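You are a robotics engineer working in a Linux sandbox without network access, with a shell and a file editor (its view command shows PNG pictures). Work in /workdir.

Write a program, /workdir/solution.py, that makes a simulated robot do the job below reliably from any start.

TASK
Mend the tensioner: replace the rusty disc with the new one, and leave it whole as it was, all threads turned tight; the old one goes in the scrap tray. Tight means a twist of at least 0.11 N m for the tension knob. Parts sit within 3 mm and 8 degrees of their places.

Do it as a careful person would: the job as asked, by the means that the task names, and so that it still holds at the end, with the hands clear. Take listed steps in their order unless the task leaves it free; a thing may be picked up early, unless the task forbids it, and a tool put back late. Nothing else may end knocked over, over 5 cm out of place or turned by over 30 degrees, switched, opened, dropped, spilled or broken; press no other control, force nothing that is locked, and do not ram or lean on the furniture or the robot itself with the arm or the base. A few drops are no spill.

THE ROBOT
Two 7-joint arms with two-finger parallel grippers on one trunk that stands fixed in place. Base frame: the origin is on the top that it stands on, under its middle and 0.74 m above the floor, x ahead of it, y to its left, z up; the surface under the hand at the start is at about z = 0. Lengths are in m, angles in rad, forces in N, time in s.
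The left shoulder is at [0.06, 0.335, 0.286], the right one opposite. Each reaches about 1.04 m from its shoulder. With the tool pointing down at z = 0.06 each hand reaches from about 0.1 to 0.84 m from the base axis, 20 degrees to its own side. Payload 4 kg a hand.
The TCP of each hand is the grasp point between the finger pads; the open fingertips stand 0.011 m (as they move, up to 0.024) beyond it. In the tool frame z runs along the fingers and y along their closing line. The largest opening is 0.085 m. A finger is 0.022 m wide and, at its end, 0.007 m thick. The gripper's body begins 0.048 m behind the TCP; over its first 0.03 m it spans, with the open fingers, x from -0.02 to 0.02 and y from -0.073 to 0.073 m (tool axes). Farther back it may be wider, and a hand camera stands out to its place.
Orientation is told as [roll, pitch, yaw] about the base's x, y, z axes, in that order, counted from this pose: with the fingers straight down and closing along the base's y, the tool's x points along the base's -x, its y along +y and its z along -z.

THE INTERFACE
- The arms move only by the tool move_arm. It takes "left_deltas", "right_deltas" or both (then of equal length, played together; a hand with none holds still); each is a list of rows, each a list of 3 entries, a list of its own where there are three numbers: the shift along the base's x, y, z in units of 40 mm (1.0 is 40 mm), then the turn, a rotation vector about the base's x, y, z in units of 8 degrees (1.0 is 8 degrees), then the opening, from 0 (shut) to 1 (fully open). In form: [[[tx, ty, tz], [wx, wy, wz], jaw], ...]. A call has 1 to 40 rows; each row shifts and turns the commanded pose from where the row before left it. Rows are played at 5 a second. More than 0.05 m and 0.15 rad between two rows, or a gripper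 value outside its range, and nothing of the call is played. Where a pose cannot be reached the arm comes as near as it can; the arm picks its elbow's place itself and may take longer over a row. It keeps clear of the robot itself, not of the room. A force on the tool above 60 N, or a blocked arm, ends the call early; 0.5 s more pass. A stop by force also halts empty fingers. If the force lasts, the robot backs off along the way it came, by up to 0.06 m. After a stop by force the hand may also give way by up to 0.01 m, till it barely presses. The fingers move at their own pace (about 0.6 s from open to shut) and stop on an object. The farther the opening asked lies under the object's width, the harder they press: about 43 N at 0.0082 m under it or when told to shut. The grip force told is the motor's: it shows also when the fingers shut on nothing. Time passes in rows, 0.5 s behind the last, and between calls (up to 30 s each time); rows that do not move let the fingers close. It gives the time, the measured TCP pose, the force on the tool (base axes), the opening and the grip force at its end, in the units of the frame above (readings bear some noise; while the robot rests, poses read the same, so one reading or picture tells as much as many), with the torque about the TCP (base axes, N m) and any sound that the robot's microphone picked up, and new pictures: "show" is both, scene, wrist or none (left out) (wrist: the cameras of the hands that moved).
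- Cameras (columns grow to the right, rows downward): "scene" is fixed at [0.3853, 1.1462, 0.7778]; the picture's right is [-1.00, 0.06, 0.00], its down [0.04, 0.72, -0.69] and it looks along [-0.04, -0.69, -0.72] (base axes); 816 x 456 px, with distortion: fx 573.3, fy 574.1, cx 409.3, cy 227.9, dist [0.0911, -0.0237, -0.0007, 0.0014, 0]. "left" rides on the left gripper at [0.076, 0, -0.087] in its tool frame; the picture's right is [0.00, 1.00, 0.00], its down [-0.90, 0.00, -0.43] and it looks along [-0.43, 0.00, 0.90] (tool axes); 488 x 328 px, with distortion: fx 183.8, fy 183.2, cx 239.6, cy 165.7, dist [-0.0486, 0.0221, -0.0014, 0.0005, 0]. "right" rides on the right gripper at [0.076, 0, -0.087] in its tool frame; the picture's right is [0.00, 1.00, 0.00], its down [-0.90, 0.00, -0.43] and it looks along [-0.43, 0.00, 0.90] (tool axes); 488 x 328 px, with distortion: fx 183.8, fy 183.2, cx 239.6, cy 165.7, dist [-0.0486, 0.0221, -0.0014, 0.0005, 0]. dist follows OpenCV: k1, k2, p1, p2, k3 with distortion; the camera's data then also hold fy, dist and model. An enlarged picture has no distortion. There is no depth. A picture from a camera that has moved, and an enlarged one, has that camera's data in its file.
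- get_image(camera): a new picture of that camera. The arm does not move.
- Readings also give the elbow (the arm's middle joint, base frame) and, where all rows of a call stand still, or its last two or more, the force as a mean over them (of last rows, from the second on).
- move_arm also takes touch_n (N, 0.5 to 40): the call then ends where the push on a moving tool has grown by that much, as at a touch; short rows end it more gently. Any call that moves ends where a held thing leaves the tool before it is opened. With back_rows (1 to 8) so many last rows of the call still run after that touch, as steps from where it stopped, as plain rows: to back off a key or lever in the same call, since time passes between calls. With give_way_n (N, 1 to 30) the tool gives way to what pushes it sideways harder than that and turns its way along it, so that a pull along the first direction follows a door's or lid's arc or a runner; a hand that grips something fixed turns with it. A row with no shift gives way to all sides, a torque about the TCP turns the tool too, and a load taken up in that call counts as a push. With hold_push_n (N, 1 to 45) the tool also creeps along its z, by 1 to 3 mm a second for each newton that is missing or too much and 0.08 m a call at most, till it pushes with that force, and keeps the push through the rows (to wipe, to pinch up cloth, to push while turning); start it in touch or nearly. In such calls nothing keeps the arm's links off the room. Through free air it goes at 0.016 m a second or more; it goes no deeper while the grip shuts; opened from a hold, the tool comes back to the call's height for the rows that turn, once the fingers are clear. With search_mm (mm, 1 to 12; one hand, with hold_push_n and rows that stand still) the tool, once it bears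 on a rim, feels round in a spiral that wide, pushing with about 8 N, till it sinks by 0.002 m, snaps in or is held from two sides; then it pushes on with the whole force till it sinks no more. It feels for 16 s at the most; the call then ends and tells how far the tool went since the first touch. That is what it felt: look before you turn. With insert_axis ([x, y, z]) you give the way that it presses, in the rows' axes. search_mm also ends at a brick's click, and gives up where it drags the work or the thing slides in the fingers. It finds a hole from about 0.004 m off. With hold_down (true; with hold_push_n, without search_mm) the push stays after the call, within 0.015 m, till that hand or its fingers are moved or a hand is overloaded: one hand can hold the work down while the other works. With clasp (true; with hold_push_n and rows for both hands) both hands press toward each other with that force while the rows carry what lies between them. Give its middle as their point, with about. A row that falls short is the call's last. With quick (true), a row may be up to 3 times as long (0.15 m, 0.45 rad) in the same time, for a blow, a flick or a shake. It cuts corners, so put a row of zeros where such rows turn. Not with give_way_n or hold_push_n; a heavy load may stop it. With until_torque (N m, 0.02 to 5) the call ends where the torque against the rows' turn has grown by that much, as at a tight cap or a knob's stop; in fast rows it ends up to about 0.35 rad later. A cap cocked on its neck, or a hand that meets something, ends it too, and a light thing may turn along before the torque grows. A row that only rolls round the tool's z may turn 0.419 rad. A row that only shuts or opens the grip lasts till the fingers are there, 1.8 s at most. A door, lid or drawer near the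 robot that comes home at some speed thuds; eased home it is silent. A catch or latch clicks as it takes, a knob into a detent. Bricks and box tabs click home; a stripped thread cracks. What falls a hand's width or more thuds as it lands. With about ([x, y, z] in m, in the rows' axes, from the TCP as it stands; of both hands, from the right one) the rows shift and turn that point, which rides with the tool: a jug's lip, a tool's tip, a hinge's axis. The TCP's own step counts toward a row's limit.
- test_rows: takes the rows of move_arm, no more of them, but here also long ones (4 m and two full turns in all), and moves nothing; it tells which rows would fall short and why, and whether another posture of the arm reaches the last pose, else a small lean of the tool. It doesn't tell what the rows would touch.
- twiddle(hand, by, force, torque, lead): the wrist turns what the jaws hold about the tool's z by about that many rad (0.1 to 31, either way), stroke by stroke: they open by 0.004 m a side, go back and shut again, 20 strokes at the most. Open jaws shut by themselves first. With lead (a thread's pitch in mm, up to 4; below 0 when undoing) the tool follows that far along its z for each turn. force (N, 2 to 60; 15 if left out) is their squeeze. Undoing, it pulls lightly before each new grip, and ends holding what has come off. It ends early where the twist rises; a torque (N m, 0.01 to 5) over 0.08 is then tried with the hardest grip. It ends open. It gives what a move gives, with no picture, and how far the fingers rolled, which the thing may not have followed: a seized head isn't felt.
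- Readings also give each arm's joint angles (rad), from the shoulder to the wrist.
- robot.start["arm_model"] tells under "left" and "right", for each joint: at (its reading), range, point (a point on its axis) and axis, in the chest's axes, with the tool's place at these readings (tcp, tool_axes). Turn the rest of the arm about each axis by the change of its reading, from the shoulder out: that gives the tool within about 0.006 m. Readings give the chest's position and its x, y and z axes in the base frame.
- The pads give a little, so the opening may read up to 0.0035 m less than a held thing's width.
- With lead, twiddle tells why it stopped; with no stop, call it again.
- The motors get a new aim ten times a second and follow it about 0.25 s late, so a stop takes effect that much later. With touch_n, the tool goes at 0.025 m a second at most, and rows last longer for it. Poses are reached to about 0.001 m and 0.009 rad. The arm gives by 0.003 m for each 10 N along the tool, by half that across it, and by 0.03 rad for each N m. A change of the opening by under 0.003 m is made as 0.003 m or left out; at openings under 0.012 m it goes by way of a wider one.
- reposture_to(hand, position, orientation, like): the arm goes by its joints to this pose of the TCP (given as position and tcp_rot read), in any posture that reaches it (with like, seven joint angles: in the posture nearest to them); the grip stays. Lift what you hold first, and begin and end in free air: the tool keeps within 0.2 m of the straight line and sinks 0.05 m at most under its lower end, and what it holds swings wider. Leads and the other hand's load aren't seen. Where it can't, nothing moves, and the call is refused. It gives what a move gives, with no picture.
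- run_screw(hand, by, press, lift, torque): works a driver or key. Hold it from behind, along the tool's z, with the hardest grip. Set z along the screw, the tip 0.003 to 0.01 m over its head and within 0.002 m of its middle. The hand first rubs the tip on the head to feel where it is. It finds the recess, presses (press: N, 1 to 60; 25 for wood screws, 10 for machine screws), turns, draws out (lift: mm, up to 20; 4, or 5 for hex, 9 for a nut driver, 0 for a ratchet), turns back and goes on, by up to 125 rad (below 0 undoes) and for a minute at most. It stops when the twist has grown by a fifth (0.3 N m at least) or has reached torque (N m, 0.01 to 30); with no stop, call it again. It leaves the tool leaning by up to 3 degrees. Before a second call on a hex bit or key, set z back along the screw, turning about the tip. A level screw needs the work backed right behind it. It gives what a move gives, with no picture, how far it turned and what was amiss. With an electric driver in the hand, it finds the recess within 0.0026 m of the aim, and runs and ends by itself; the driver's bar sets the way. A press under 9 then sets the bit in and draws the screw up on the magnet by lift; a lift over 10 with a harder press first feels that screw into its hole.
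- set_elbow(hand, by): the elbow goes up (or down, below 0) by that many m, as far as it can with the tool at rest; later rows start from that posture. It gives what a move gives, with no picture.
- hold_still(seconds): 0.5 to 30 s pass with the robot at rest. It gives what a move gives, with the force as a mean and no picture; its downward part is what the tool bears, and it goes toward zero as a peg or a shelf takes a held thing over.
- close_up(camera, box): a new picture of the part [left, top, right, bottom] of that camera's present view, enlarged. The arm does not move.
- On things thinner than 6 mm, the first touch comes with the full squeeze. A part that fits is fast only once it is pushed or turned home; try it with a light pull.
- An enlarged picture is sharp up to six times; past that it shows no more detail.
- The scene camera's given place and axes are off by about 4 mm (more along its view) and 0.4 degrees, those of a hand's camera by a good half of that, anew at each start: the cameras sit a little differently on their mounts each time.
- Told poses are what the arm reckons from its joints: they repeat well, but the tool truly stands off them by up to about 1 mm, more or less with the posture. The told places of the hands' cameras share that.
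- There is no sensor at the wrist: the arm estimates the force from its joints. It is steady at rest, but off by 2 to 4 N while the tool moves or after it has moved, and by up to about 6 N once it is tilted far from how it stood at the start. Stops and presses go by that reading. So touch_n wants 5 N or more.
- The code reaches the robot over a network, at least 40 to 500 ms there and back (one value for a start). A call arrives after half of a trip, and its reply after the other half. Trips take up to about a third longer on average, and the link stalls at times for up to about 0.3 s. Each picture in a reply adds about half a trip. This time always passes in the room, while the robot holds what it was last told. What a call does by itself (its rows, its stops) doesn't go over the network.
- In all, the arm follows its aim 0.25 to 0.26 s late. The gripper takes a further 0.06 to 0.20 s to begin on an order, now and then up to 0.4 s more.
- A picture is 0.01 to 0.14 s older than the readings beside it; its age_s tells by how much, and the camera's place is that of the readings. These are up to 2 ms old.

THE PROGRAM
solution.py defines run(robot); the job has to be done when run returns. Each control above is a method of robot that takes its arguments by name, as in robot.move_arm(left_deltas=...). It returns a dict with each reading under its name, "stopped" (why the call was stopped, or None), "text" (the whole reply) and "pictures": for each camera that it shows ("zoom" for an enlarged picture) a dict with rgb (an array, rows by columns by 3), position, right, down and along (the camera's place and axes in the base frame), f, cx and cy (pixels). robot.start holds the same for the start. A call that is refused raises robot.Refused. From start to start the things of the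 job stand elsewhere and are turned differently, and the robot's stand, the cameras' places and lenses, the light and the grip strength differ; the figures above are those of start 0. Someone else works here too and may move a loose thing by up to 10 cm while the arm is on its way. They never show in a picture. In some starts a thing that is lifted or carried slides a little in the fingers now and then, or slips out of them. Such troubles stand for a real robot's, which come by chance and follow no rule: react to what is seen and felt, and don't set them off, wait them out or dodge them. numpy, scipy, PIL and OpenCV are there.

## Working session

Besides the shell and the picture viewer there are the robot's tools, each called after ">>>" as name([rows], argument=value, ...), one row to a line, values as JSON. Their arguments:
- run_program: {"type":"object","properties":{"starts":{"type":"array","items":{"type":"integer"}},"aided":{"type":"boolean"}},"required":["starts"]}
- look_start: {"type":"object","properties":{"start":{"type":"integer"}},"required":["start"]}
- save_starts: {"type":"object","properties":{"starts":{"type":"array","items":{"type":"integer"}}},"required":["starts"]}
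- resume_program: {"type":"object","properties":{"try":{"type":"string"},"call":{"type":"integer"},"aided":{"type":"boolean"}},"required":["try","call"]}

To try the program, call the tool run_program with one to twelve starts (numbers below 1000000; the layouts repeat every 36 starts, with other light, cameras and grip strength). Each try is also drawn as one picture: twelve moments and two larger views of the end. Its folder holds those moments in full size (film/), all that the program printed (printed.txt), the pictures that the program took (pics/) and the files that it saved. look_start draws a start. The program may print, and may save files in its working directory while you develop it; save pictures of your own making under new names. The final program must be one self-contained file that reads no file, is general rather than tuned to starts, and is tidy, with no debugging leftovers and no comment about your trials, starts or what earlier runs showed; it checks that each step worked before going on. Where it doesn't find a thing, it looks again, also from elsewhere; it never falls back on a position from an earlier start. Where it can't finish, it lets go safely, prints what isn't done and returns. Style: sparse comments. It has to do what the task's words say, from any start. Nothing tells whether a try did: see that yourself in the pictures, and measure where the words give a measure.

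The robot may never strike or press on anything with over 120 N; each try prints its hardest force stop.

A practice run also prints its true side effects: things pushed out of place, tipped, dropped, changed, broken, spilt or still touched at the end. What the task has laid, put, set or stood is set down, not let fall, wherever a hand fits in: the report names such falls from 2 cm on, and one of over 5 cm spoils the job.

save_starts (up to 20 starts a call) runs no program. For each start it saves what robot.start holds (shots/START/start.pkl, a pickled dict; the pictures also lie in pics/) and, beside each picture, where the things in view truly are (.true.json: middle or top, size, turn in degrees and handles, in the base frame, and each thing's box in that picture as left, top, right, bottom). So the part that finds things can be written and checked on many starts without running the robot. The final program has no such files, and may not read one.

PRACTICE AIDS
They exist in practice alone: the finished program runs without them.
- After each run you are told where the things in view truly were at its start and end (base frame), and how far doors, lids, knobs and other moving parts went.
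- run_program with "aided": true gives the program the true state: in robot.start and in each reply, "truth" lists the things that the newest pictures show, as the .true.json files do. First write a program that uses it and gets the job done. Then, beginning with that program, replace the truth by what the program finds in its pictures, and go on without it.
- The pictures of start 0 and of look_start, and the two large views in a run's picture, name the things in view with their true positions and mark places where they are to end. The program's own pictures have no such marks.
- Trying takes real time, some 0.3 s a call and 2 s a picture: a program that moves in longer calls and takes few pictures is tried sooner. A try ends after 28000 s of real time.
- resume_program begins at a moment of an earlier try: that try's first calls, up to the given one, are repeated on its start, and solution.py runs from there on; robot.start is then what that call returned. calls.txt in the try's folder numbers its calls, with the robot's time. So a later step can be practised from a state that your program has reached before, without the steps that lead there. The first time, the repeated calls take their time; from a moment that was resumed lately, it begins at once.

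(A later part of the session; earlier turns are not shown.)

```bash
cd /workdir && cat dev/p1_vision.py dev/p2_parts.py
```

```text
"""Mends the thread tensioner with the left arm, guided by its hand camera."""
from contextlib import suppress
from dataclasses import dataclass

import cv2
import numpy as np
from scipy import ndimage
from scipy.optimize import least_squares, minimize
from scipy.spatial.transform import Rotation

MM = 0.001
UP = np.array([0.0, 0.0, 1.0])


def unit(v):
    return v / np.linalg.norm(v, axis=-1, keepdims=True)


def at(xy, z):
    return np.array([xy[0], xy[1], z])


def turned(rotvec):
    return Rotation.from_rotvec(rotvec).as_matrix()


def heading(angle):
    return np.array([np.cos(angle), np.sin(angle), 0.0])


def wrapped(angle):
    return (angle + np.pi) % (2 * np.pi) - np.pi


def gap(a, b):
    return float(np.hypot(a[0] - b[0], a[1] - b[1]))


class View:
    """A picture with its camera; mount is the camera's shift and turn in its own axes."""

    def __init__(self, picture, mount=np.zeros(6), gains=np.ones(3)):
        self.picture = picture
        self.rgb = (picture["rgb"] * gains).astype(np.float32)
        self.focal = np.array([picture["f"], picture.get("fy", picture["f"])])
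        self.middle = np.array([picture["cx"], picture["cy"]])
        self.dist = picture.get("dist")
        self.tensors = {}
        self.place(mount)

    def place(self, mount):
        axes = np.array([self.picture[k] for k in ("right", "down", "along")], float).T
        self.eye = np.array(self.picture["position"], float) + axes @ mount[:3]
        self.axes = axes @ turned(mount[3:])

    def project(self, points):
        local = (points - self.eye) @ self.axes
        q = local[..., :2] / np.maximum(local[..., 2:], 1e-4)
        if self.dist is not None:
            k1, k2, p1, p2, k3 = self.dist
            x, y = np.moveaxis(np.clip(q, -2, 2), -1, 0)
            r2 = x * x + y * y
            k = 1 + r2 * (k1 + r2 * (k2 + r2 * k3))
            q = np.stack([x * k + 2 * p1 * x * y + p2 * (r2 + 2 * x * x),
                          y * k + 2 * p2 * x * y + p1 * (r2 + 2 * y * y)], -1)
        return q * self.focal + self.middle

    def sample(self, points, image=None):
        """Values at a 2-D array of points; NaN outside the picture."""
        uv = self.project(points).astype(np.float32)
        return cv2.remap(self.rgb if image is None else image, uv[..., 0], uv[..., 1],
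                         cv2.INTER_LINEAR, borderMode=cv2.BORDER_CONSTANT,
                         borderValue=(np.nan,) * 4)

    def pixels_per_m(self, point):
        return self.focal[0] / max((point - self.eye) @ self.axes[:, 2], 0.02)

    def tensor(self, channel, sigma):
        key = (channel, round(sigma, 1))
        if key not in self.tensors:
            image = cv2.GaussianBlur(channel(self.rgb), (0, 0), key[1])
            image = image.reshape(*image.shape[:2], -1)
            gy, gx = np.gradient(image * key[1] * 2.5, axis=(0, 1))
            self.tensors[key] = np.stack([(gx * gx).sum(-1), (gx * gy).sum(-1),
                                          (gy * gy).sum(-1)], -1).astype(np.float32)
        return self.tensors[key]


def shades(rgb):
    """Brightness and two colour contrasts, scaled so that a clear edge is about 1."""
    r, g, b = np.moveaxis(np.log(rgb + 20), -1, 0)
    return np.stack([(r + g + b) / 1.5, (r - g) * 3, (g - b) * 3], -1)


def ratios(rgb):
    r, g, b = np.moveaxis(np.log(np.maximum(rgb, 0) + 8), -1, 0)
    return r - g, g - b


def ramp(x, low, high):
    return np.clip((x - low) / (high - low), 0, 1)


def redness(rgb):
    rg, gb = ratios(rgb)
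    return ramp(rg - 1.5 * np.maximum(gb, 0), 0.15, 0.6)


def greenness(rgb):
    rg, gb = ratios(rgb)
    return ramp(np.minimum(-rg, gb), 0.08, 0.35)


def blueness(rgb):
    rg, gb = ratios(rgb)
    return ramp(-rg - gb, 0.04, 0.2) * ramp(-gb, 0.0, 0.06)


def rustiness(rgb):
    rg, gb = ratios(rgb)
    return ramp(rg, 0.25, 0.4) * ramp(gb, 0.08, 0.2) * ramp(rg - gb, -0.15, 0.0)


def brassiness(rgb):
    rg, gb = ratios(rgb)
    return ramp(gb - rg, 0.25, 0.5) * ramp(rg, 0.0, 0.1)


def greyness(rgb):
    rg, gb = ratios(rgb)
    return ramp(rg + gb, -0.2, -0.08) * ramp(-np.abs(rg) - np.abs(gb), -0.52, -0.38)


def dullness(rgb):
    """Grey that is not much brighter than its setting, unlike a label."""
    light = np.nan_to_num(rgb.sum(-1))
    return greyness(rgb) * ramp(-light / max(np.percentile(light, 60), 1), -1.7, -1.3)


def ring(centre, axis, radius, eye, side=0, count=64):
    """Points and tangents of a circle; side 1 keeps the arc toward the eye, -1 the other."""
    sight = eye - centre
    near = sight - axis * (sight @ axis)
    reach = np.linalg.norm(near)
    near = near / max(reach, 1e-9)
    across = np.cross(axis, near)
    half = np.arccos(min(1.0, radius / max(reach, 1e-9)))
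    first, last = {0: (0, 2 * np.pi), 1: (-half, half), -1: (half, 2 * np.pi - half)}[side]
    n = count if side == 0 else count // 2
    a = (first + (last - first) * (np.arange(n) + 0.5) / n)[:, None]
    return (centre + radius * (np.cos(a) * near + np.sin(a) * across),
            np.cos(a) * across - np.sin(a) * near)


def flanks(centre, axis, radius, length, eye, count):
    """Points and tangents of a cylinder's two side outlines."""
    sight = eye - centre
    near = sight - axis * (sight @ axis)
    reach = max(np.linalg.norm(near), 1e-9)
    near = near / reach
    c = min(1.0, radius / reach)
    along = np.linspace(-0.45, 0.45, count)[:, None] * length * axis
    points = [centre + along + radius * (c * near + s * np.sqrt(1 - c * c) * np.cross(axis, near))
              for s in (-1, 1)]
    return np.vstack(points), np.tile(axis, (2 * count, 1))


def joined(curves):
    return np.vstack([c[0] for c in curves]), np.vstack([c[1] for c in curves])


def edge_support(view, channel, blur, points, tangents, shifts=np.zeros((1, 3))):
    """How well the picture's edges follow the curve, for each shift of it (0 to 1)."""
    sigma = max(0.8, blur * view.pixels_per_m(points[0]))
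    t = view.project(points + 1e-4 * tangents) - view.project(points)
    tx, ty = unit(t + 1e-12).T
    j = np.nan_to_num(view.sample(points + shifts[:, None], view.tensor(channel, sigma)))
    normal = np.sqrt(np.abs(j[..., 0] * ty * ty - 2 * j[..., 1] * tx * ty + j[..., 2] * tx * tx))
    lengthwise = np.sqrt(np.abs(j[..., 0] * tx * tx + 2 * j[..., 1] * tx * ty + j[..., 2] * ty * ty))
    return (normal / (normal + 0.5) - 0.7 * lengthwise / (lengthwise + 0.5)).mean(-1)


def edginess(view, blur, points):
    """The strength of the picture's edges, of any direction, at a 2-D array of points."""
    sigma = max(0.8, blur * view.pixels_per_m(points.mean((0, 1))))
    j = np.nan_to_num(view.sample(points, view.tensor(shades, sigma)))
    return np.sqrt(j[..., 0] + j[..., 2])


def lattice(reach, step):
    s = np.arange(-round(reach / step), round(reach / step) + 1) * step
    return np.stack([*np.meshgrid(s, s), np.zeros((len(s),) * 2)], -1)


@dataclass(frozen=True)
class Shape:
    """A turned part, in mm. Rings are (radius, depth under the face, side)."""

    name: str
    kind: str
    radius: float
    height: float
    colour: object
    top: tuple
    bottom: tuple
    channel: object = shades
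    blur: float = 0.2
    flank_points: int = 8

    def outline(self, centre, axis, eye):
        facing_top = (eye - centre) @ axis >= 0
        axis = axis if facing_top else -axis
        face = centre + axis * self.height / 2 * MM
        curves = [ring(face - axis * depth * MM, axis, r * MM, eye, side)
                  for r, depth, side in (self.top if facing_top else self.bottom)]
        curves.append(flanks(centre, axis, self.radius * MM, self.height * MM, eye,
                             self.flank_points))
        return joined(curves)


DISC_RINGS = ((17, 0, 0), (3.45, 0, 0), (9.5, 0, -1), (17, 4.4, 1))
COLLAR_RINGS = ((10.9, 0.6, -1), (10.9, 0.8, 1), (3.4, 0, 0), (11, 7.8, 1))
SPRING_RINGS = ((6.85, 0.5, -1), (5.4, 0.8, 1), (6.85, 14.8, 1))
KNOB_TOP = ((13.4, 2.3, -1), (13.4, 15.8, 1))
KNOB_BOTTOM = ((13.4, 0.2, -1), (13.4, 13.7, 1))
POST_RINGS = ((1.95, 0, 0), (3, 1.6, -1))
RIM_RINGS = ((17, 0, 0), (17, 4.4, 1))
STAND_RINGS = ((15, 0, 0),)

NEW_DISC = Shape("new disc", "disc", 17, 6, greyness, DISC_RINGS, DISC_RINGS, flank_points=2)
RUSTY_DISC = Shape("rusty disc", "disc", 17, 6, rustiness, DISC_RINGS, DISC_RINGS, flank_points=2)
COLLAR = Shape("collar", "collar", 11, 8, brassiness, COLLAR_RINGS, COLLAR_RINGS, flank_points=4)
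SPRING = Shape("spring", "spring", 6.8, 15.4, dullness, SPRING_RINGS, SPRING_RINGS, blur=0.3, flank_points=16)
RED_KNOB = Shape("red knob", "knob", 13.4, 16, redness, KNOB_TOP, KNOB_BOTTOM, redness, 0.45)
GREEN_KNOB = Shape("green knob", "knob", 13.4, 16, greenness, KNOB_TOP, KNOB_BOTTOM, greenness, 0.45)
DISC_RIM = Shape("disc rim", "disc", 17, 6, greyness, RIM_RINGS, RIM_RINGS, flank_points=2)
STAND = Shape("stand", "stand", 15, 1, greyness, STAND_RINGS, STAND_RINGS, flank_points=1)
POST = Shape("post", "post", 3, 10, greyness, POST_RINGS, POST_RINGS, blur=0.15, flank_points=24)


@dataclass
class Pose:
    centre: np.ndarray
    axis: np.ndarray
    score: float = 0.0

    @property
    def tilt(self):
        return float(np.arccos(np.clip(self.axis[2], -1, 1)))


def slide_fit(view, shape, centre, axis=UP, reach=5 * MM):
    """The best place for the shape in the level plane through centre."""
    centre = np.array(centre, float)
    coarse = max(0.6 * MM, 1.2 / view.pixels_per_m(centre))
    for blur, span, step in ((coarse, reach, coarse), (shape.blur * MM, 1.5 * coarse, coarse / 4),
                             (shape.blur * MM, coarse / 4, coarse / 16)):
        shifts = lattice(span, step).reshape(-1, 3)
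        support = edge_support(view, shape.channel, blur, *shape.outline(centre, axis, view.eye),
                               shifts)
        centre = centre + shifts[support.argmax()]
    return Pose(centre, axis, float(support.max()))


def free_fit(views, shape, pose, tilts, lift=True):
    """Refines a pose; it may turn about the axes in tilts and, with lift, change its height."""
    sight = views[0].eye - pose.centre
    moves = np.array([[1, 0, 0], [0, 1, 0], 3 * sight / sight[2]][:3 if lift else 2]) * MM
    tilts = np.reshape(tilts, (-1, 3)) * 0.08

    def unpack(x):
        return pose.centre + x[:len(moves)] @ moves, turned(x[len(moves):] @ tilts) @ pose.axis

    def cost(x, blur):
        centre, axis = unpack(x)
        return -np.mean([edge_support(v, shape.channel, blur, *shape.outline(centre, axis, v.eye))[0]
                         for v in views])

    x = np.zeros(len(moves) + len(tilts))
    for blur, size in ((0.6 * MM, 1.0), (shape.blur * MM, 0.4), (shape.blur * MM, 0.2)):
        simplex = np.vstack([x, x + size * np.eye(len(x))])
        found = minimize(cost, x, (blur,), "Nelder-Mead",
                         options={"initial_simplex": simplex, "xatol": 0.02, "fatol": 1e-4})
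        x = found.x
    return Pose(*unpack(x), -found.fun)


def solve_mount(pictures, gains, shape, centre):
    """The hand camera's mounting error, from views of one part from all round."""
    views = [View(p, gains=gains) for p in pictures]
    marks = [v.project(slide_fit(v, shape, centre, reach=8 * MM).centre) for v in views]
    spread = np.array([2.5 * MM] * 3 + [0.004] * 3)

    def residuals(x):
        point = at(centre[:2] + x[6:] * MM, centre[2])
        for view in views:
            view.place(x[:6] * spread)
        misses = [(v.project(point) - m) / v.pixels_per_m(point) for v, m in zip(views, marks)]
        return np.concatenate([np.ravel(misses) / (0.15 * MM), x[:6]])

    found = least_squares(residuals, np.zeros(8), loss="soft_l1", f_scale=2.0)
    miss = np.abs(found.fun[:-6]).max() * 0.15 * MM
    return found.x[:6] * spread, at(centre[:2] + found.x[6:] * MM, centre[2]), miss
```

```bash
cd /workdir && cat dev/p3_scene.py dev/p4_hand.py
```

```text
# Heights over the table top, and sizes
BOARD_TOP = 0.009
TRAY_FLOOR, TRAY_RIM = 0.013, 0.031
PEG_SHOULDER, PLATE_TOP = 0.021, 0.023
POST_TIP, KNOB_TOP_Z = 0.080, 0.086
SEATS = {"stand": 0.0378, "disc": 0.041, "collar": 0.047, "spring": 0.055, "knob": 0.070}
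BOARD_SIZE, PLATE_SIZE, TRAY_SIZE = (0.48, 0.24), (0.15, 0.076), (0.098, 0.078)
POST_SPACING, POST_OFFSET = 0.080, 0.008
SEEN = 0.3


@dataclass
class Box:
    """A level rectangle."""

    centre: np.ndarray
    angle: float
    size: tuple

    @property
    def axes(self):
        return np.array([heading(self.angle), heading(self.angle + np.pi / 2)])

    def outside(self, points):
        """Distance from the edge, negative inside."""
        d = np.abs((points - self.centre) @ self.axes.T) - np.array(self.size) / 2
        return np.linalg.norm(np.maximum(d, 0), axis=-1) + np.minimum(d.max(-1), 0)

    def edge(self, margin=0.0, count=16, span=1.0):
        half = np.array(self.size) / 2 + margin
        s = np.linspace(-span, span, count)[:, None]
        return joined([(self.centre + side * half[1 - i] * self.axes[1 - i] + s * half[i] * self.axes[i],
                        np.tile(self.axes[i], (count, 1))) for i in (0, 1) for side in (-1, 1)])

    def grid(self, step, margin=0.0):
        u, v = np.meshgrid(*[np.arange(-s / 2 - margin, s / 2 + margin, step) for s in self.size])
        return self.centre + np.stack([u, v], -1) @ self.axes


def raised(points, z):
    points = np.array(points, float)
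    points[..., 2] = z
    return points


def colour_map(view, colour, points):
    return np.nan_to_num(colour(view.sample(points)))


def find_board(view, region):
    """The largest blue patch in the region, as a box around what shows of it."""
    step = 3 * MM
    grid = region.grid(step)
    mask = ndimage.binary_opening(colour_map(view, blueness, grid) > 0.5, iterations=2)
    labels, count = ndimage.label(mask)
    if not count:
        return None
    patch = labels == 1 + np.bincount(labels.ravel())[1:].argmax()
    if patch.sum() * step ** 2 < 0.01:
        return None
    middle, size, degrees = cv2.minAreaRect(grid[patch][:, :2].astype(np.float32))
    angle = np.radians(degrees) + (np.pi / 2 if size[1] > size[0] else 0)
    return Box(at(middle, BOARD_TOP), angle, (max(size), min(size)))


def white_balance(view, board):
    """Channel gains that give the board its usual blue."""
    rgb = view.sample(board.grid(4 * MM, -0.01)).reshape(-1, 3)
    rgb = rgb[(np.nan_to_num(blueness(rgb)) > 0.5) & (rgb.sum(1) > 90)]
    if len(rgb) < 100:
        return np.ones(3)
    rg, gb = np.median(ratios(rgb), axis=1)
    return np.exp(np.clip([-0.16 - rg, 0.0, gb + 0.17], -0.15, 0.15))


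def raised_knobs(view, shape, region):
    """Poses of whatever shows this knob's colour at the height of a knob on its post."""
    step = 1.5 * MM
    grid = raised(region.grid(step), KNOB_TOP_Z - 0.005)
    labels, count = ndimage.label(colour_map(view, shape.colour, grid) > 0.4)
    blobs = [grid[labels == i + 1] for i in range(count)]
    return [slide_fit(view, shape, at(b.mean(0), KNOB_TOP_Z - 0.008), reach=8 * MM)
            for b in blobs if len(b) * step ** 2 > 150 * MM ** 2]


def find_knobs(view, region):
    """Both knobs on their posts, or None."""
    reds, greens = (raised_knobs(view, shape, region) for shape in (RED_KNOB, GREEN_KNOB))
    pairs = [(a, b) for a in reds for b in greens
             if abs(gap(a.centre, b.centre) - POST_SPACING) < 0.01]
    if not pairs:
        return None
    return dict(zip((RED_KNOB, GREEN_KNOB), max(pairs, key=lambda p: p[0].score + p[1].score)))


def seat(shape, post):
    return at(post, SEATS[shape.kind] + shape.height / 2 * MM)


def find_post_beside(view, other_post):
    """The likeliest place of one post, given the other."""
    places = [other_post + POST_SPACING * heading(a) for a in np.radians(np.arange(0, 360, 6))]
    return max((slide_fit(view, shape, seat(shape, place), reach=4 * MM)
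                for shape in (DISC_RIM, STAND) for place in places), key=lambda p: p.score)


def plate_under(red, green):
    angle = np.arctan2(*(red - green)[1::-1])
    return Box(at((red + green) / 2 + POST_OFFSET * heading(angle + np.pi / 2), PLATE_TOP),
               angle, PLATE_SIZE)


def rim_rust(view, post):
    """The share of rust colour on the rim of the disc that sits on a post."""
    rim = ring(at(post, SEATS["disc"] + 0.006), UP, 16 * MM, view.eye, 1)[0]
    return float(colour_map(view, rustiness, rim[None]).mean())


def find_tray(view, region, plate):
    step = 3 * MM
    grid = raised(region.grid(step), TRAY_RIM)
    grey = colour_map(view, greyness, grid) * (plate.outside(grid) > 0)
    spots = grid[(ndimage.uniform_filter(grey, 15) > 0.6) & (plate.outside(grid) > 0.03)]
    if not len(spots):
        return None

    def best(centres, angles, blur):
        tried = []
        for angle in angles:
            rim = Box(centres[0], angle, TRAY_SIZE).edge(span=0.8)
            support = edge_support(view, shades, blur, *rim, centres - centres[0])
            tried.append((support.max(), Box(centres[support.argmax()], angle, TRAY_SIZE)))
        return max(tried, key=lambda t: t[0])

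    _, tray = best(spots, np.radians(np.arange(0, 180, 4)), 2 * MM)
    support, tray = best(tray.centre + lattice(4 * MM, MM).reshape(-1, 3),
                         tray.angle + np.radians(np.arange(-4, 5)), 1.2 * MM)
    return tray if support > 0.25 else None


def colour_share(view, shape, pose):
    """How much of the part's outline is filled with its own colour."""
    points = shape.outline(pose.centre, pose.axis, view.eye)[0]
    inner = pose.centre + 0.8 * (points - pose.centre)
    return float(colour_map(view, shape.colour, inner[None]).mean())


def looks_like(views, shape, pose):
    """Whether the inside of the outline has the part's colour and, for the spring, its coils."""
    if pose.score < SEEN or max(colour_share(v, shape, pose) for v in views) < 0.4:
        return False
    return shape is not SPRING or all(
        edge_support(v, shades, 0.25 * MM, *joined([
            ring(pose.centre + d * MM * pose.axis, pose.axis, 6.6 * MM, v.eye, 1, 24)
            for d in np.arange(-6, 6.1, 0.5)]))[0] > 0.08 for v in views)


def resting_axes(shape):
    """The ways that a part may lie on a level top, each with its middle's height."""
    ways = [(UP, shape.height / 2 * MM)]
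    if shape.height > shape.radius / 2:
        ways += [(heading(a), shape.radius * MM) for a in np.radians(np.arange(0, 180, 15))]
    return ways


def resting_fit(views, shape, guess, levels):
    """The pose of a part that rests on one of these levels or leans on something."""
    def support(pose):
        return np.mean([edge_support(v, shape.channel, 0.5 * MM,
                                     *shape.outline(pose.centre, pose.axis, v.eye)) for v in views])

    tried = sorted((slide_fit(views[0], shape, at(guess, level + rise), axis, 12 * MM)
                    for level in levels for axis, rise in resting_axes(shape)), key=support)
    resting = max((free_fit(views, shape, pose, [UP] if pose.tilt > 1 else [], lift=False)
                   for pose in tried[-3:]), key=lambda p: p.score)
    leaning = free_fit(views, shape, resting, np.linalg.svd(resting.axis[None])[2][1:])
    dbg('resting', resting, 'leaning', leaning)  # DBG
    lowest = min(levels) + min(rise for _, rise in resting_axes(shape)) - 2 * MM
    leans = leaning.axis @ resting.axis < np.cos(np.radians(6)) and leaning.centre[2] > lowest
    return leaning if leans and leaning.score > resting.score + 0.05 else resting


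def find_loose(view, shape, region, floor, allowed, count=4):
    """Likely poses of a loose part in the region, best first."""
    step = max(0.8 * MM, 1.2 / view.pixels_per_m(region.centre))
    grid = region.grid(step)
    grid[..., 2] = floor(grid)
    tint = ndimage.uniform_filter(colour_map(view, shape.colour, grid + shape.height / 2 * MM * UP),
                                  int(1.2 * shape.radius * MM / step) + 1)
    keep = (tint > 0.3) & allowed(grid)
    edges = np.minimum(edginess(view, step, grid), 1)
    inner, outer = (int(k * (shape.radius + 3) * MM / step) for k in (2.3, 3.6))
    clutter = (ndimage.uniform_filter(edges, outer) * outer ** 2
               - ndimage.uniform_filter(edges, inner) * inner ** 2) / (outer ** 2 - inner ** 2)
    spots, bonus = grid[keep], (0.3 * tint - 0.4 * clutter)[keep]
    if not len(spots):
        return []
    ways = resting_axes(shape)
    cells = np.unique(np.floor(spots[:, :2] / 0.03), axis=0, return_inverse=True)[1].ravel()
    scores = np.zeros((len(ways), len(spots)))
    for cell in range(cells.max() + 1):
        members = cells == cell
        middle = spots[members].mean(0)
        for row, (axis, rise) in zip(scores, ways):
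            points, tangents = shape.outline(middle + rise * UP, axis, view.eye)
            # Edges are asked for both ways, or any long rim would pass for a toppled part.
            along = np.abs(tangents @ heading(np.arctan2(axis[1], axis[0]))) > 0.7
            row[members] = np.minimum(*(edge_support(view, shape.channel, step, points[k], tangents[k],
                                                     spots[members] - middle) for k in (along, ~along)))
    merit = scores.max(0) + bonus
    poses = []
    while len(poses) < count and merit.max() > 0.2:
        i = merit.argmax()
        axis, rise = ways[scores[:, i].argmax()]
        poses.append(Pose(spots[i] + rise * UP, axis, float(scores[:, i].max())))
        merit[np.linalg.norm(spots - spots[i], axis=1) < 0.02] = 0
    return poses


TOOL_DOWN = np.diag([-1.0, 1.0, -1.0])
FULL_OPENING = 0.085
FINGER_HALF_WIDTH, FINGER_THICKNESS = 0.011, 0.0075
WRIST_OFFSET, NEAREST_WRIST, CAMERA_AHEAD = 0.31, 0.255, -0.076


class Trouble(Exception):
    """A step went wrong and may be tried again."""


class GiveUp(Exception):
    """The job cannot go on."""


def tip_reach(opening):
    """How far the fingertips stand beyond the TCP."""
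    return float(np.interp(opening, [0.012, 0.022, 0.034, 0.05, 0.068, 0.085],
                           [0.024, 0.0237, 0.0228, 0.0205, 0.0165, 0.0106]))


def tool_axes(yaw, lean=np.zeros(3)):
    return turned(lean) @ turned(yaw * UP) @ TOOL_DOWN


def pitched(yaw, angle):
    """Tool axes with the wrist leaning away from the camera's side."""
    return tool_axes(yaw, angle * heading(yaw + np.pi / 2))


def lean_to(axis):
    """The rotation vector that takes the vertical to this axis."""
    pivot = np.cross(UP, axis)
    size = np.linalg.norm(pivot)
    return pivot * np.arctan2(size, axis[2]) / size if size > 1e-9 else np.zeros(3)


def yaw_and_lean(axes):
    lean = lean_to(-axes[:, 2])
    level = turned(-lean) @ axes @ TOOL_DOWN
    return float(np.arctan2(level[1, 0], level[0, 0])), lean


def hand_clearance(position, axes, opening, points):
    """The least distance between the hand and a cloud of points."""
    local = (points - position) @ axes
    local[:, 1] = np.abs(local[:, 1])
    tip, half = tip_reach(opening), opening / 2
    blocks = np.array([
        [-0.011, half, tip - 0.04, 0.011, half + FINGER_THICKNESS, tip],
        [-0.011, half, tip - 0.04, 0.011, half + 0.014, tip - 0.014],
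        [-0.020, half, tip - 0.08, 0.020, half + 0.025, tip - 0.036],
        [-0.020, 0.0, -0.20, 0.020, min(0.073, half + 0.048), tip - 0.06],
        [-0.045, 0.0, -0.20, 0.045, 0.05, -0.06],
        [0.045, 0.0, -0.20, 0.105, 0.03, -0.07]])
    beyond = np.maximum(blocks[:, None, :3] - local, local - blocks[:, None, 3:])
    return float((np.linalg.norm(np.maximum(beyond, 0), axis=-1)
                  + np.minimum(beyond.max(-1), 0)).min())


class Hand:
    """The left arm and its camera."""

    def __init__(self, robot):
        self.robot = robot
        self.reply = robot.start
        self.aim, self.aim_axes = self.position, self.axes
        self.opening = min(self.width, FULL_OPENING)
        self.shoulder = (np.array(robot.start["chest position"])
                         + np.array(robot.start["arm_model"]["left"]["point"][1]))
        self.mount, self.gains = np.zeros(6), np.ones(3)
        self.lens = View(robot.start["pictures"]["left"])
        self.lens_place = (self.lens.eye - self.position) @ self.axes
        self.lens_axes = self.axes.T @ self.lens.axes

    @property
    def position(self):
        return np.array(self.reply["left_position"])

    @property
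    def axes(self):
        return Rotation.from_euler("xyz", self.reply["left_tcp_rot"]).as_matrix() @ TOOL_DOWN

    @property
    def yaw(self):
        return yaw_and_lean(self.aim_axes)[0]

    @property
    def width(self):
        return self.reply["left_grip_width"]

    def bearing(self, point):
        return float(np.arctan2(*(point - self.shoulder)[1::-1]))

    def wrist_roll(self, position, yaw):
        """The last joint's angle that a pose would take, and the turn that leads there."""
        roll = self.reply["left_joint angles"][6]
        roll += wrapped(self.bearing(position) - self.bearing(self.aim))
        target = wrapped(roll - wrapped(yaw - self.yaw))
        return target, roll - target

    def can_fold(self, position, axes):
        return np.linalg.norm(position - WRIST_OFFSET * axes[:, 2] - self.shoulder) >= NEAREST_WRIST

    def lean_to_reach(self, position):
        """Near the shoulder the elbow cannot fold enough, so the fingers must point inward."""
        pivot = heading(self.bearing(position) + np.pi / 2)
        for angle in np.radians(np.arange(0, 40, 1.0)):
            if self.can_fold(position, tool_axes(0.0, angle * pivot)):
                break
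        return angle * pivot

    def move(self, position=None, axes=None, opening=None, step=0.03, rest=0, **options):
        """A straight move; returns whether it ran to its end."""
        position = self.aim if position is None else np.array(position, float)
        axes = self.aim_axes if axes is None else axes
        if opening is not None:
            self.opening = float(np.clip(opening, 0, FULL_OPENING))
        (yaw0, lean0), (yaw1, lean1) = yaw_and_lean(self.aim_axes), yaw_and_lean(axes)
        turn = wrapped(yaw1 - yaw0)
        if abs(turn) > 0.3:
            turn = self.wrist_roll(position, yaw1)[1]
        shift = position - self.aim
        count = int(max(1, np.ceil(np.linalg.norm(shift) / step),
                        np.ceil((abs(turn) + np.linalg.norm(lean1 - lean0)) / 0.14)))
        path = [(self.aim + s * shift, tool_axes(yaw0 + s * turn, lean0 + s * (lean1 - lean0)))
                for s in np.linspace(0, 1, count + 1)]
        path += path[-1:] * rest
        return all(self.play(path[i:i + 41], options) for i in range(0, len(path) - 1, 40))

    def play(self, path, options):
        rows = [[((b[0] - a[0]) / 0.04).tolist(),
                 (Rotation.from_matrix(b[1] @ a[1].T).as_rotvec() / np.radians(8)).tolist(),
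                 self.opening / FULL_OPENING] for a, b in zip(path, path[1:])]
        self.reply = self.robot.move_arm(left_deltas=rows, **options)
        aim, axes = path[-1]
        shift = aim - path[0][0]
        if self.reply["stopped"] and np.linalg.norm(shift) > 1e-6:
            aim = aim + unit(shift) * ((self.position - aim) @ unit(shift))
        # The arm settles a little off its aim each time, so the readings only trim it.
        slip = self.position - aim
        twist = Rotation.from_matrix(self.axes @ axes.T).as_rotvec()
        reached = np.linalg.norm(slip) < 3 * MM and np.linalg.norm(twist) < 0.03
        trust = 0.3 if reached else 1.0
        self.aim, self.aim_axes = aim + trust * slip, turned(trust * twist) @ axes
        dbg_move(self, path, options)  # DBG
        return reached and not self.reply["stopped"]

    def twiddle(self, **options):
        """Turns the knob between the jaws; returns why it stopped and how far it rolled."""
        self.reply = self.robot.twiddle(hand="left", **options)
        self.aim, self.aim_axes = self.position, self.axes
        self.opening = min(self.width, FULL_OPENING)
        dbg('twiddle', options, self.position * 1000, self.width, self.reply.get("fingers rolled"), self.reply["stopped"], [l for l in self.reply["text"].split("\n") if not l.startswith(("left", "right", "chest", "time", "stopped", "head"))])  # DBG
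        return self.reply["stopped"] or "", abs(self.reply.get("fingers rolled", 0.0))

    def settle(self):
        self.reply = self.robot.hold_still(seconds=0.5)

    def picture(self):
        self.settle()
        reply = self.robot.get_image(camera="left")
        dbg_picture(self, reply)  # DBG
        return View(reply["pictures"]["left"], self.mount, self.gains)

    def look(self, points, margin):
        """An enlarged picture that holds the points with a margin around them."""
        self.settle()
        self.lens.eye = self.position + self.axes @ self.lens_place
        self.lens.axes = self.axes @ self.lens_axes
        points = np.reshape(points, (-1, 3))
        uv = self.lens.project(points)
        pad = margin * np.array([[self.lens.pixels_per_m(p)] for p in points])
        frame = np.array(self.lens.rgb.shape[1::-1], float)
        low, high = np.clip((uv - pad).min(0), 0, frame), np.clip((uv + pad).max(0), 0, frame)
        size = frame * np.clip(((high - low) / frame).max(), 1 / 6, 1)
        corner = np.clip((low + high - size) / 2, 0, frame - size)
        box = [int(round(v)) for v in (*corner, *(corner + size))]
        reply = self.robot.close_up(camera="left", box=box)
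        dbg_picture(self, reply)  # DBG
        return View(reply["pictures"]["zoom"], self.mount, self.gains)
```

```bash
cd /workdir && cat dev/build.py dev/dbg.py dev/fv.py
```

```text
import glob,sys,re
src=''.join(open(f).read() for f in sorted(glob.glob('dev/p[0-9]_*.py')))
if len(sys.argv)>1 and sys.argv[1]=='final':
    src=''.join(l for l in src.splitlines(True) if not l.rstrip().endswith('# DBG'))
else:
    src+=open('dev/dbg.py').read()
    import base64
    for f in sys.argv[1:]: src+=('\nSTATE=%r\n'%base64.b64encode(open(f,'rb').read()) if f.endswith('.z') else open(f).read())
compile(src,'solution.py','exec'); open('solution.py','w').write(src); print(len(src.splitlines()),'lines')

import pickle as _pk
np.set_printoptions(precision=2, suppress=True, linewidth=250)
_D = dict(f=None, fits=[], n=0, truth=None, job=None, calls=0)
def _s(a):
    if isinstance(a, Pose): return f"[{np.round(a.centre*1000,1)} ax{np.round(a.axis,2)} s{a.score:.2f}]"
    if isinstance(a, Box): return f"[box {np.round(a.centre[:2]*1000,1)} {np.degrees(a.angle):.0f}]"
    if isinstance(a, (float, np.floating)): return f"{a:.3g}"
    if isinstance(a, list): return '(' + ' '.join(_s(x) for x in a) + ')'
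    return str(a)
def dbg(*a):
    if _D['f'] is None: _D['f'] = open('dbg.txt', 'w')
    t = _D['job'].hand.reply['time'] if _D['job'] else 0
    _D['f'].write(f"{t:6.1f} c{_D['calls']} " + ' '.join(_s(x) for x in a) + '\n'); _D['f'].flush()
def dbg_start(job):
    _D['job'] = job
    class W:
        def __init__(s, r): s.r = r; s.start = r.start; s.Refused = r.Refused
        def __getattr__(s, n):
            def f(**k):
                _D['calls'] += 1
                return getattr(s.r, n)(**k)
            return f
    job.robot = job.hand.robot = W(job.robot)
def dbg_move(h, path, options):
    r = h.reply
    x = [l for l in r["text"].split("\n") if not l.startswith(("left_", "right", "chest", "time", "stopped", "head", "left joints"))]
    dbg('   mv', np.round(h.position*1000,1), 'err', np.round((h.position-path[-1][0])*1000,1), 'yaw %.2f lean %.0f'%(h.yaw, np.degrees(np.linalg.norm(yaw_and_lean(h.axes)[1]))), 'w %.1f'%(h.width*1000), 'F', r['left_wrist_force'], 'j7', r['left_joint angles'][6], options or '', (r['stopped'] or '')[:90], x or '')
def dbg_picture(h, reply):
    _D['n'] += 1; _D['truth'] = reply.get('truth')
    p = list(reply['pictures'].values())[0]; p['n'] = _D['n']
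def dbg_fit(tag, view, shape, pose, *more):
    names = {'new disc': 'disc', 'collar': 'pressure collar', 'spring': 'tension spring', 'red knob': 'tension knob', 'rusty disc': 'rusty disc'}
    T = [t for t in _D['truth'] or [] if t['name'] == names.get(shape.name)]
    e = ''
    if T:
        t = min(T, key=lambda t: np.linalg.norm(np.array(t['centre']) - pose.centre))
        e = f"E{np.round((pose.centre - t['centre'])*1000,1)} tilt{t['tilt']}"
    dbg(f"#{view.picture.get('n')}", tag, shape.name, pose, e, *more)
    _D['fits'].append((tag, view.picture.get('n'), shape.name, pose.centre, pose.axis, pose.score, _D['job'].hand.mount, _D['job'].hand.gains, _D['job'].hand.position, _D['job'].hand.axes, _D['truth']))
    _pk.dump(_D['fits'], open('fits.pkl', 'wb'))
def dbg_end(job):
    dbg('END')

def _plain(x):
    if isinstance(x, Shape): return ('S', x.name)
    if isinstance(x, Pose): return ('P', x.centre, x.axis, x.score)
    if isinstance(x, Box): return ('B', x.centre, x.angle, x.size)
    if isinstance(x, View): return ('V', dict(x.picture, rgb=x.picture['rgb'][:, :, :].copy() * 0))
    if isinstance(x, dict): return ('D', [(_plain(k), _plain(v)) for k, v in x.items()])
    return ('X', x)
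def _unplain(t):
    if t[0] == 'S': return {s.name: s for s in (NEW_DISC, RUSTY_DISC, COLLAR, SPRING, RED_KNOB, GREEN_KNOB)}[t[1]]
    if t[0] == 'P': return Pose(*t[1:])
    if t[0] == 'B': return Box(*t[1:])
    if t[0] == 'V': return View(t[1])
    if t[0] == 'D': return {_unplain(k): _unplain(v) for k, v in t[1]}
    return t[1]
def dbg_step(job, name):
    import zlib
    dbg('STEP', name)
    st = [{k: _plain(v) for k, v in o.__dict__.items() if k not in ('robot', 'hand', 'reply')} for o in (job, job.hand)]
    open(f"state_{_D['calls']}.z", 'wb').write(zlib.compress(_pk.dumps(st)))
def dbg_restore(robot, blob):
    import zlib, base64
    st = _pk.loads(zlib.decompress(base64.b64decode(blob)))
    job, hand = Job.__new__(Job), Hand.__new__(Hand)
    for o, d in zip((job, hand), st): o.__dict__.update({k: _unplain(v) for k, v in d.items()})
    job.hand, job.robot, hand.robot, hand.reply = hand, robot, robot, robot.start
    dbg_start(job)
    return job
# usage: fv.py run tag[,tag] [first n] [last n]
exec(open('dev/lib.py').read())
SH={s.name:s for s in (NEW_DISC,RUSTY_DISC,COLLAR,SPRING,RED_KNOB,GREEN_KNOB,POST)}
def pics(run): return sorted(glob.glob(f'runs/{run}/pics/*_zoom.png')+[p for p in glob.glob(f'runs/{run}/pics/*_left.png') if not p.split('/')[-1].startswith('000')])
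def getview(run,f):
    path=pics(run)[f[1]-1]
    p=json.load(open(path[:-4]+'.json')); p['rgb']=np.array(Image.open(path).convert('RGB'))
    return View(p,f[6],f[7])
def fits(run): return pickle.load(open(f'runs/{run}/fits.pkl','rb'))
```

```bash
cd /workdir && python3 dev/build.py && cat dev/lib.py && nproc
```

```text
1373 lines
import glob,json,pickle,sys,time
from PIL import Image
for _f in sorted(glob.glob('dev/p[0-9]_*.py')): exec(compile(open(_f).read(),_f,'exec'))
sys.path.insert(0,'dev'); from v1 import grid
np.set_printoptions(precision=2,suppress=True,linewidth=200)
def load(run,n):
    p=json.load(open(glob.glob(f'runs/{run}/pics/{n:03d}_*.json')[0])); p['rgb']=np.array(Image.open(glob.glob(f'runs/{run}/pics/{n:03d}_*.png')[0]).convert('RGB')); return p
def draw(v,items,label='',crop=None,size=400):
    pts=[v.project(sh.outline(p.centre,p.axis,v.eye)[0]) for sh,p in items]
    im=v.rgb.astype(np.uint8)
    if crop:
        a=np.vstack(pts); c=(a.min(0)+a.max(0))/2; h=(a.max(0)-a.min(0)).max()*crop/2
        k=size/(2*h); M=np.array([[k,0,size/2-k*c[0]],[0,k,size/2-k*c[1]]]); im=cv2.warpAffine(im,M,(size,size),flags=cv2.INTER_CUBIC)
        pts=[(q-c)*k+size/2 for q in pts]
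    im=im.copy()
    for q in pts:
        for u in q: cv2.circle(im,(int(u[0]*8),int(u[1]*8)),10,(0,255,0),-1,cv2.LINE_AA,3)
    cv2.putText(im,label,(4,20),0,0.6,(255,255,0),2)
    return im
2
```

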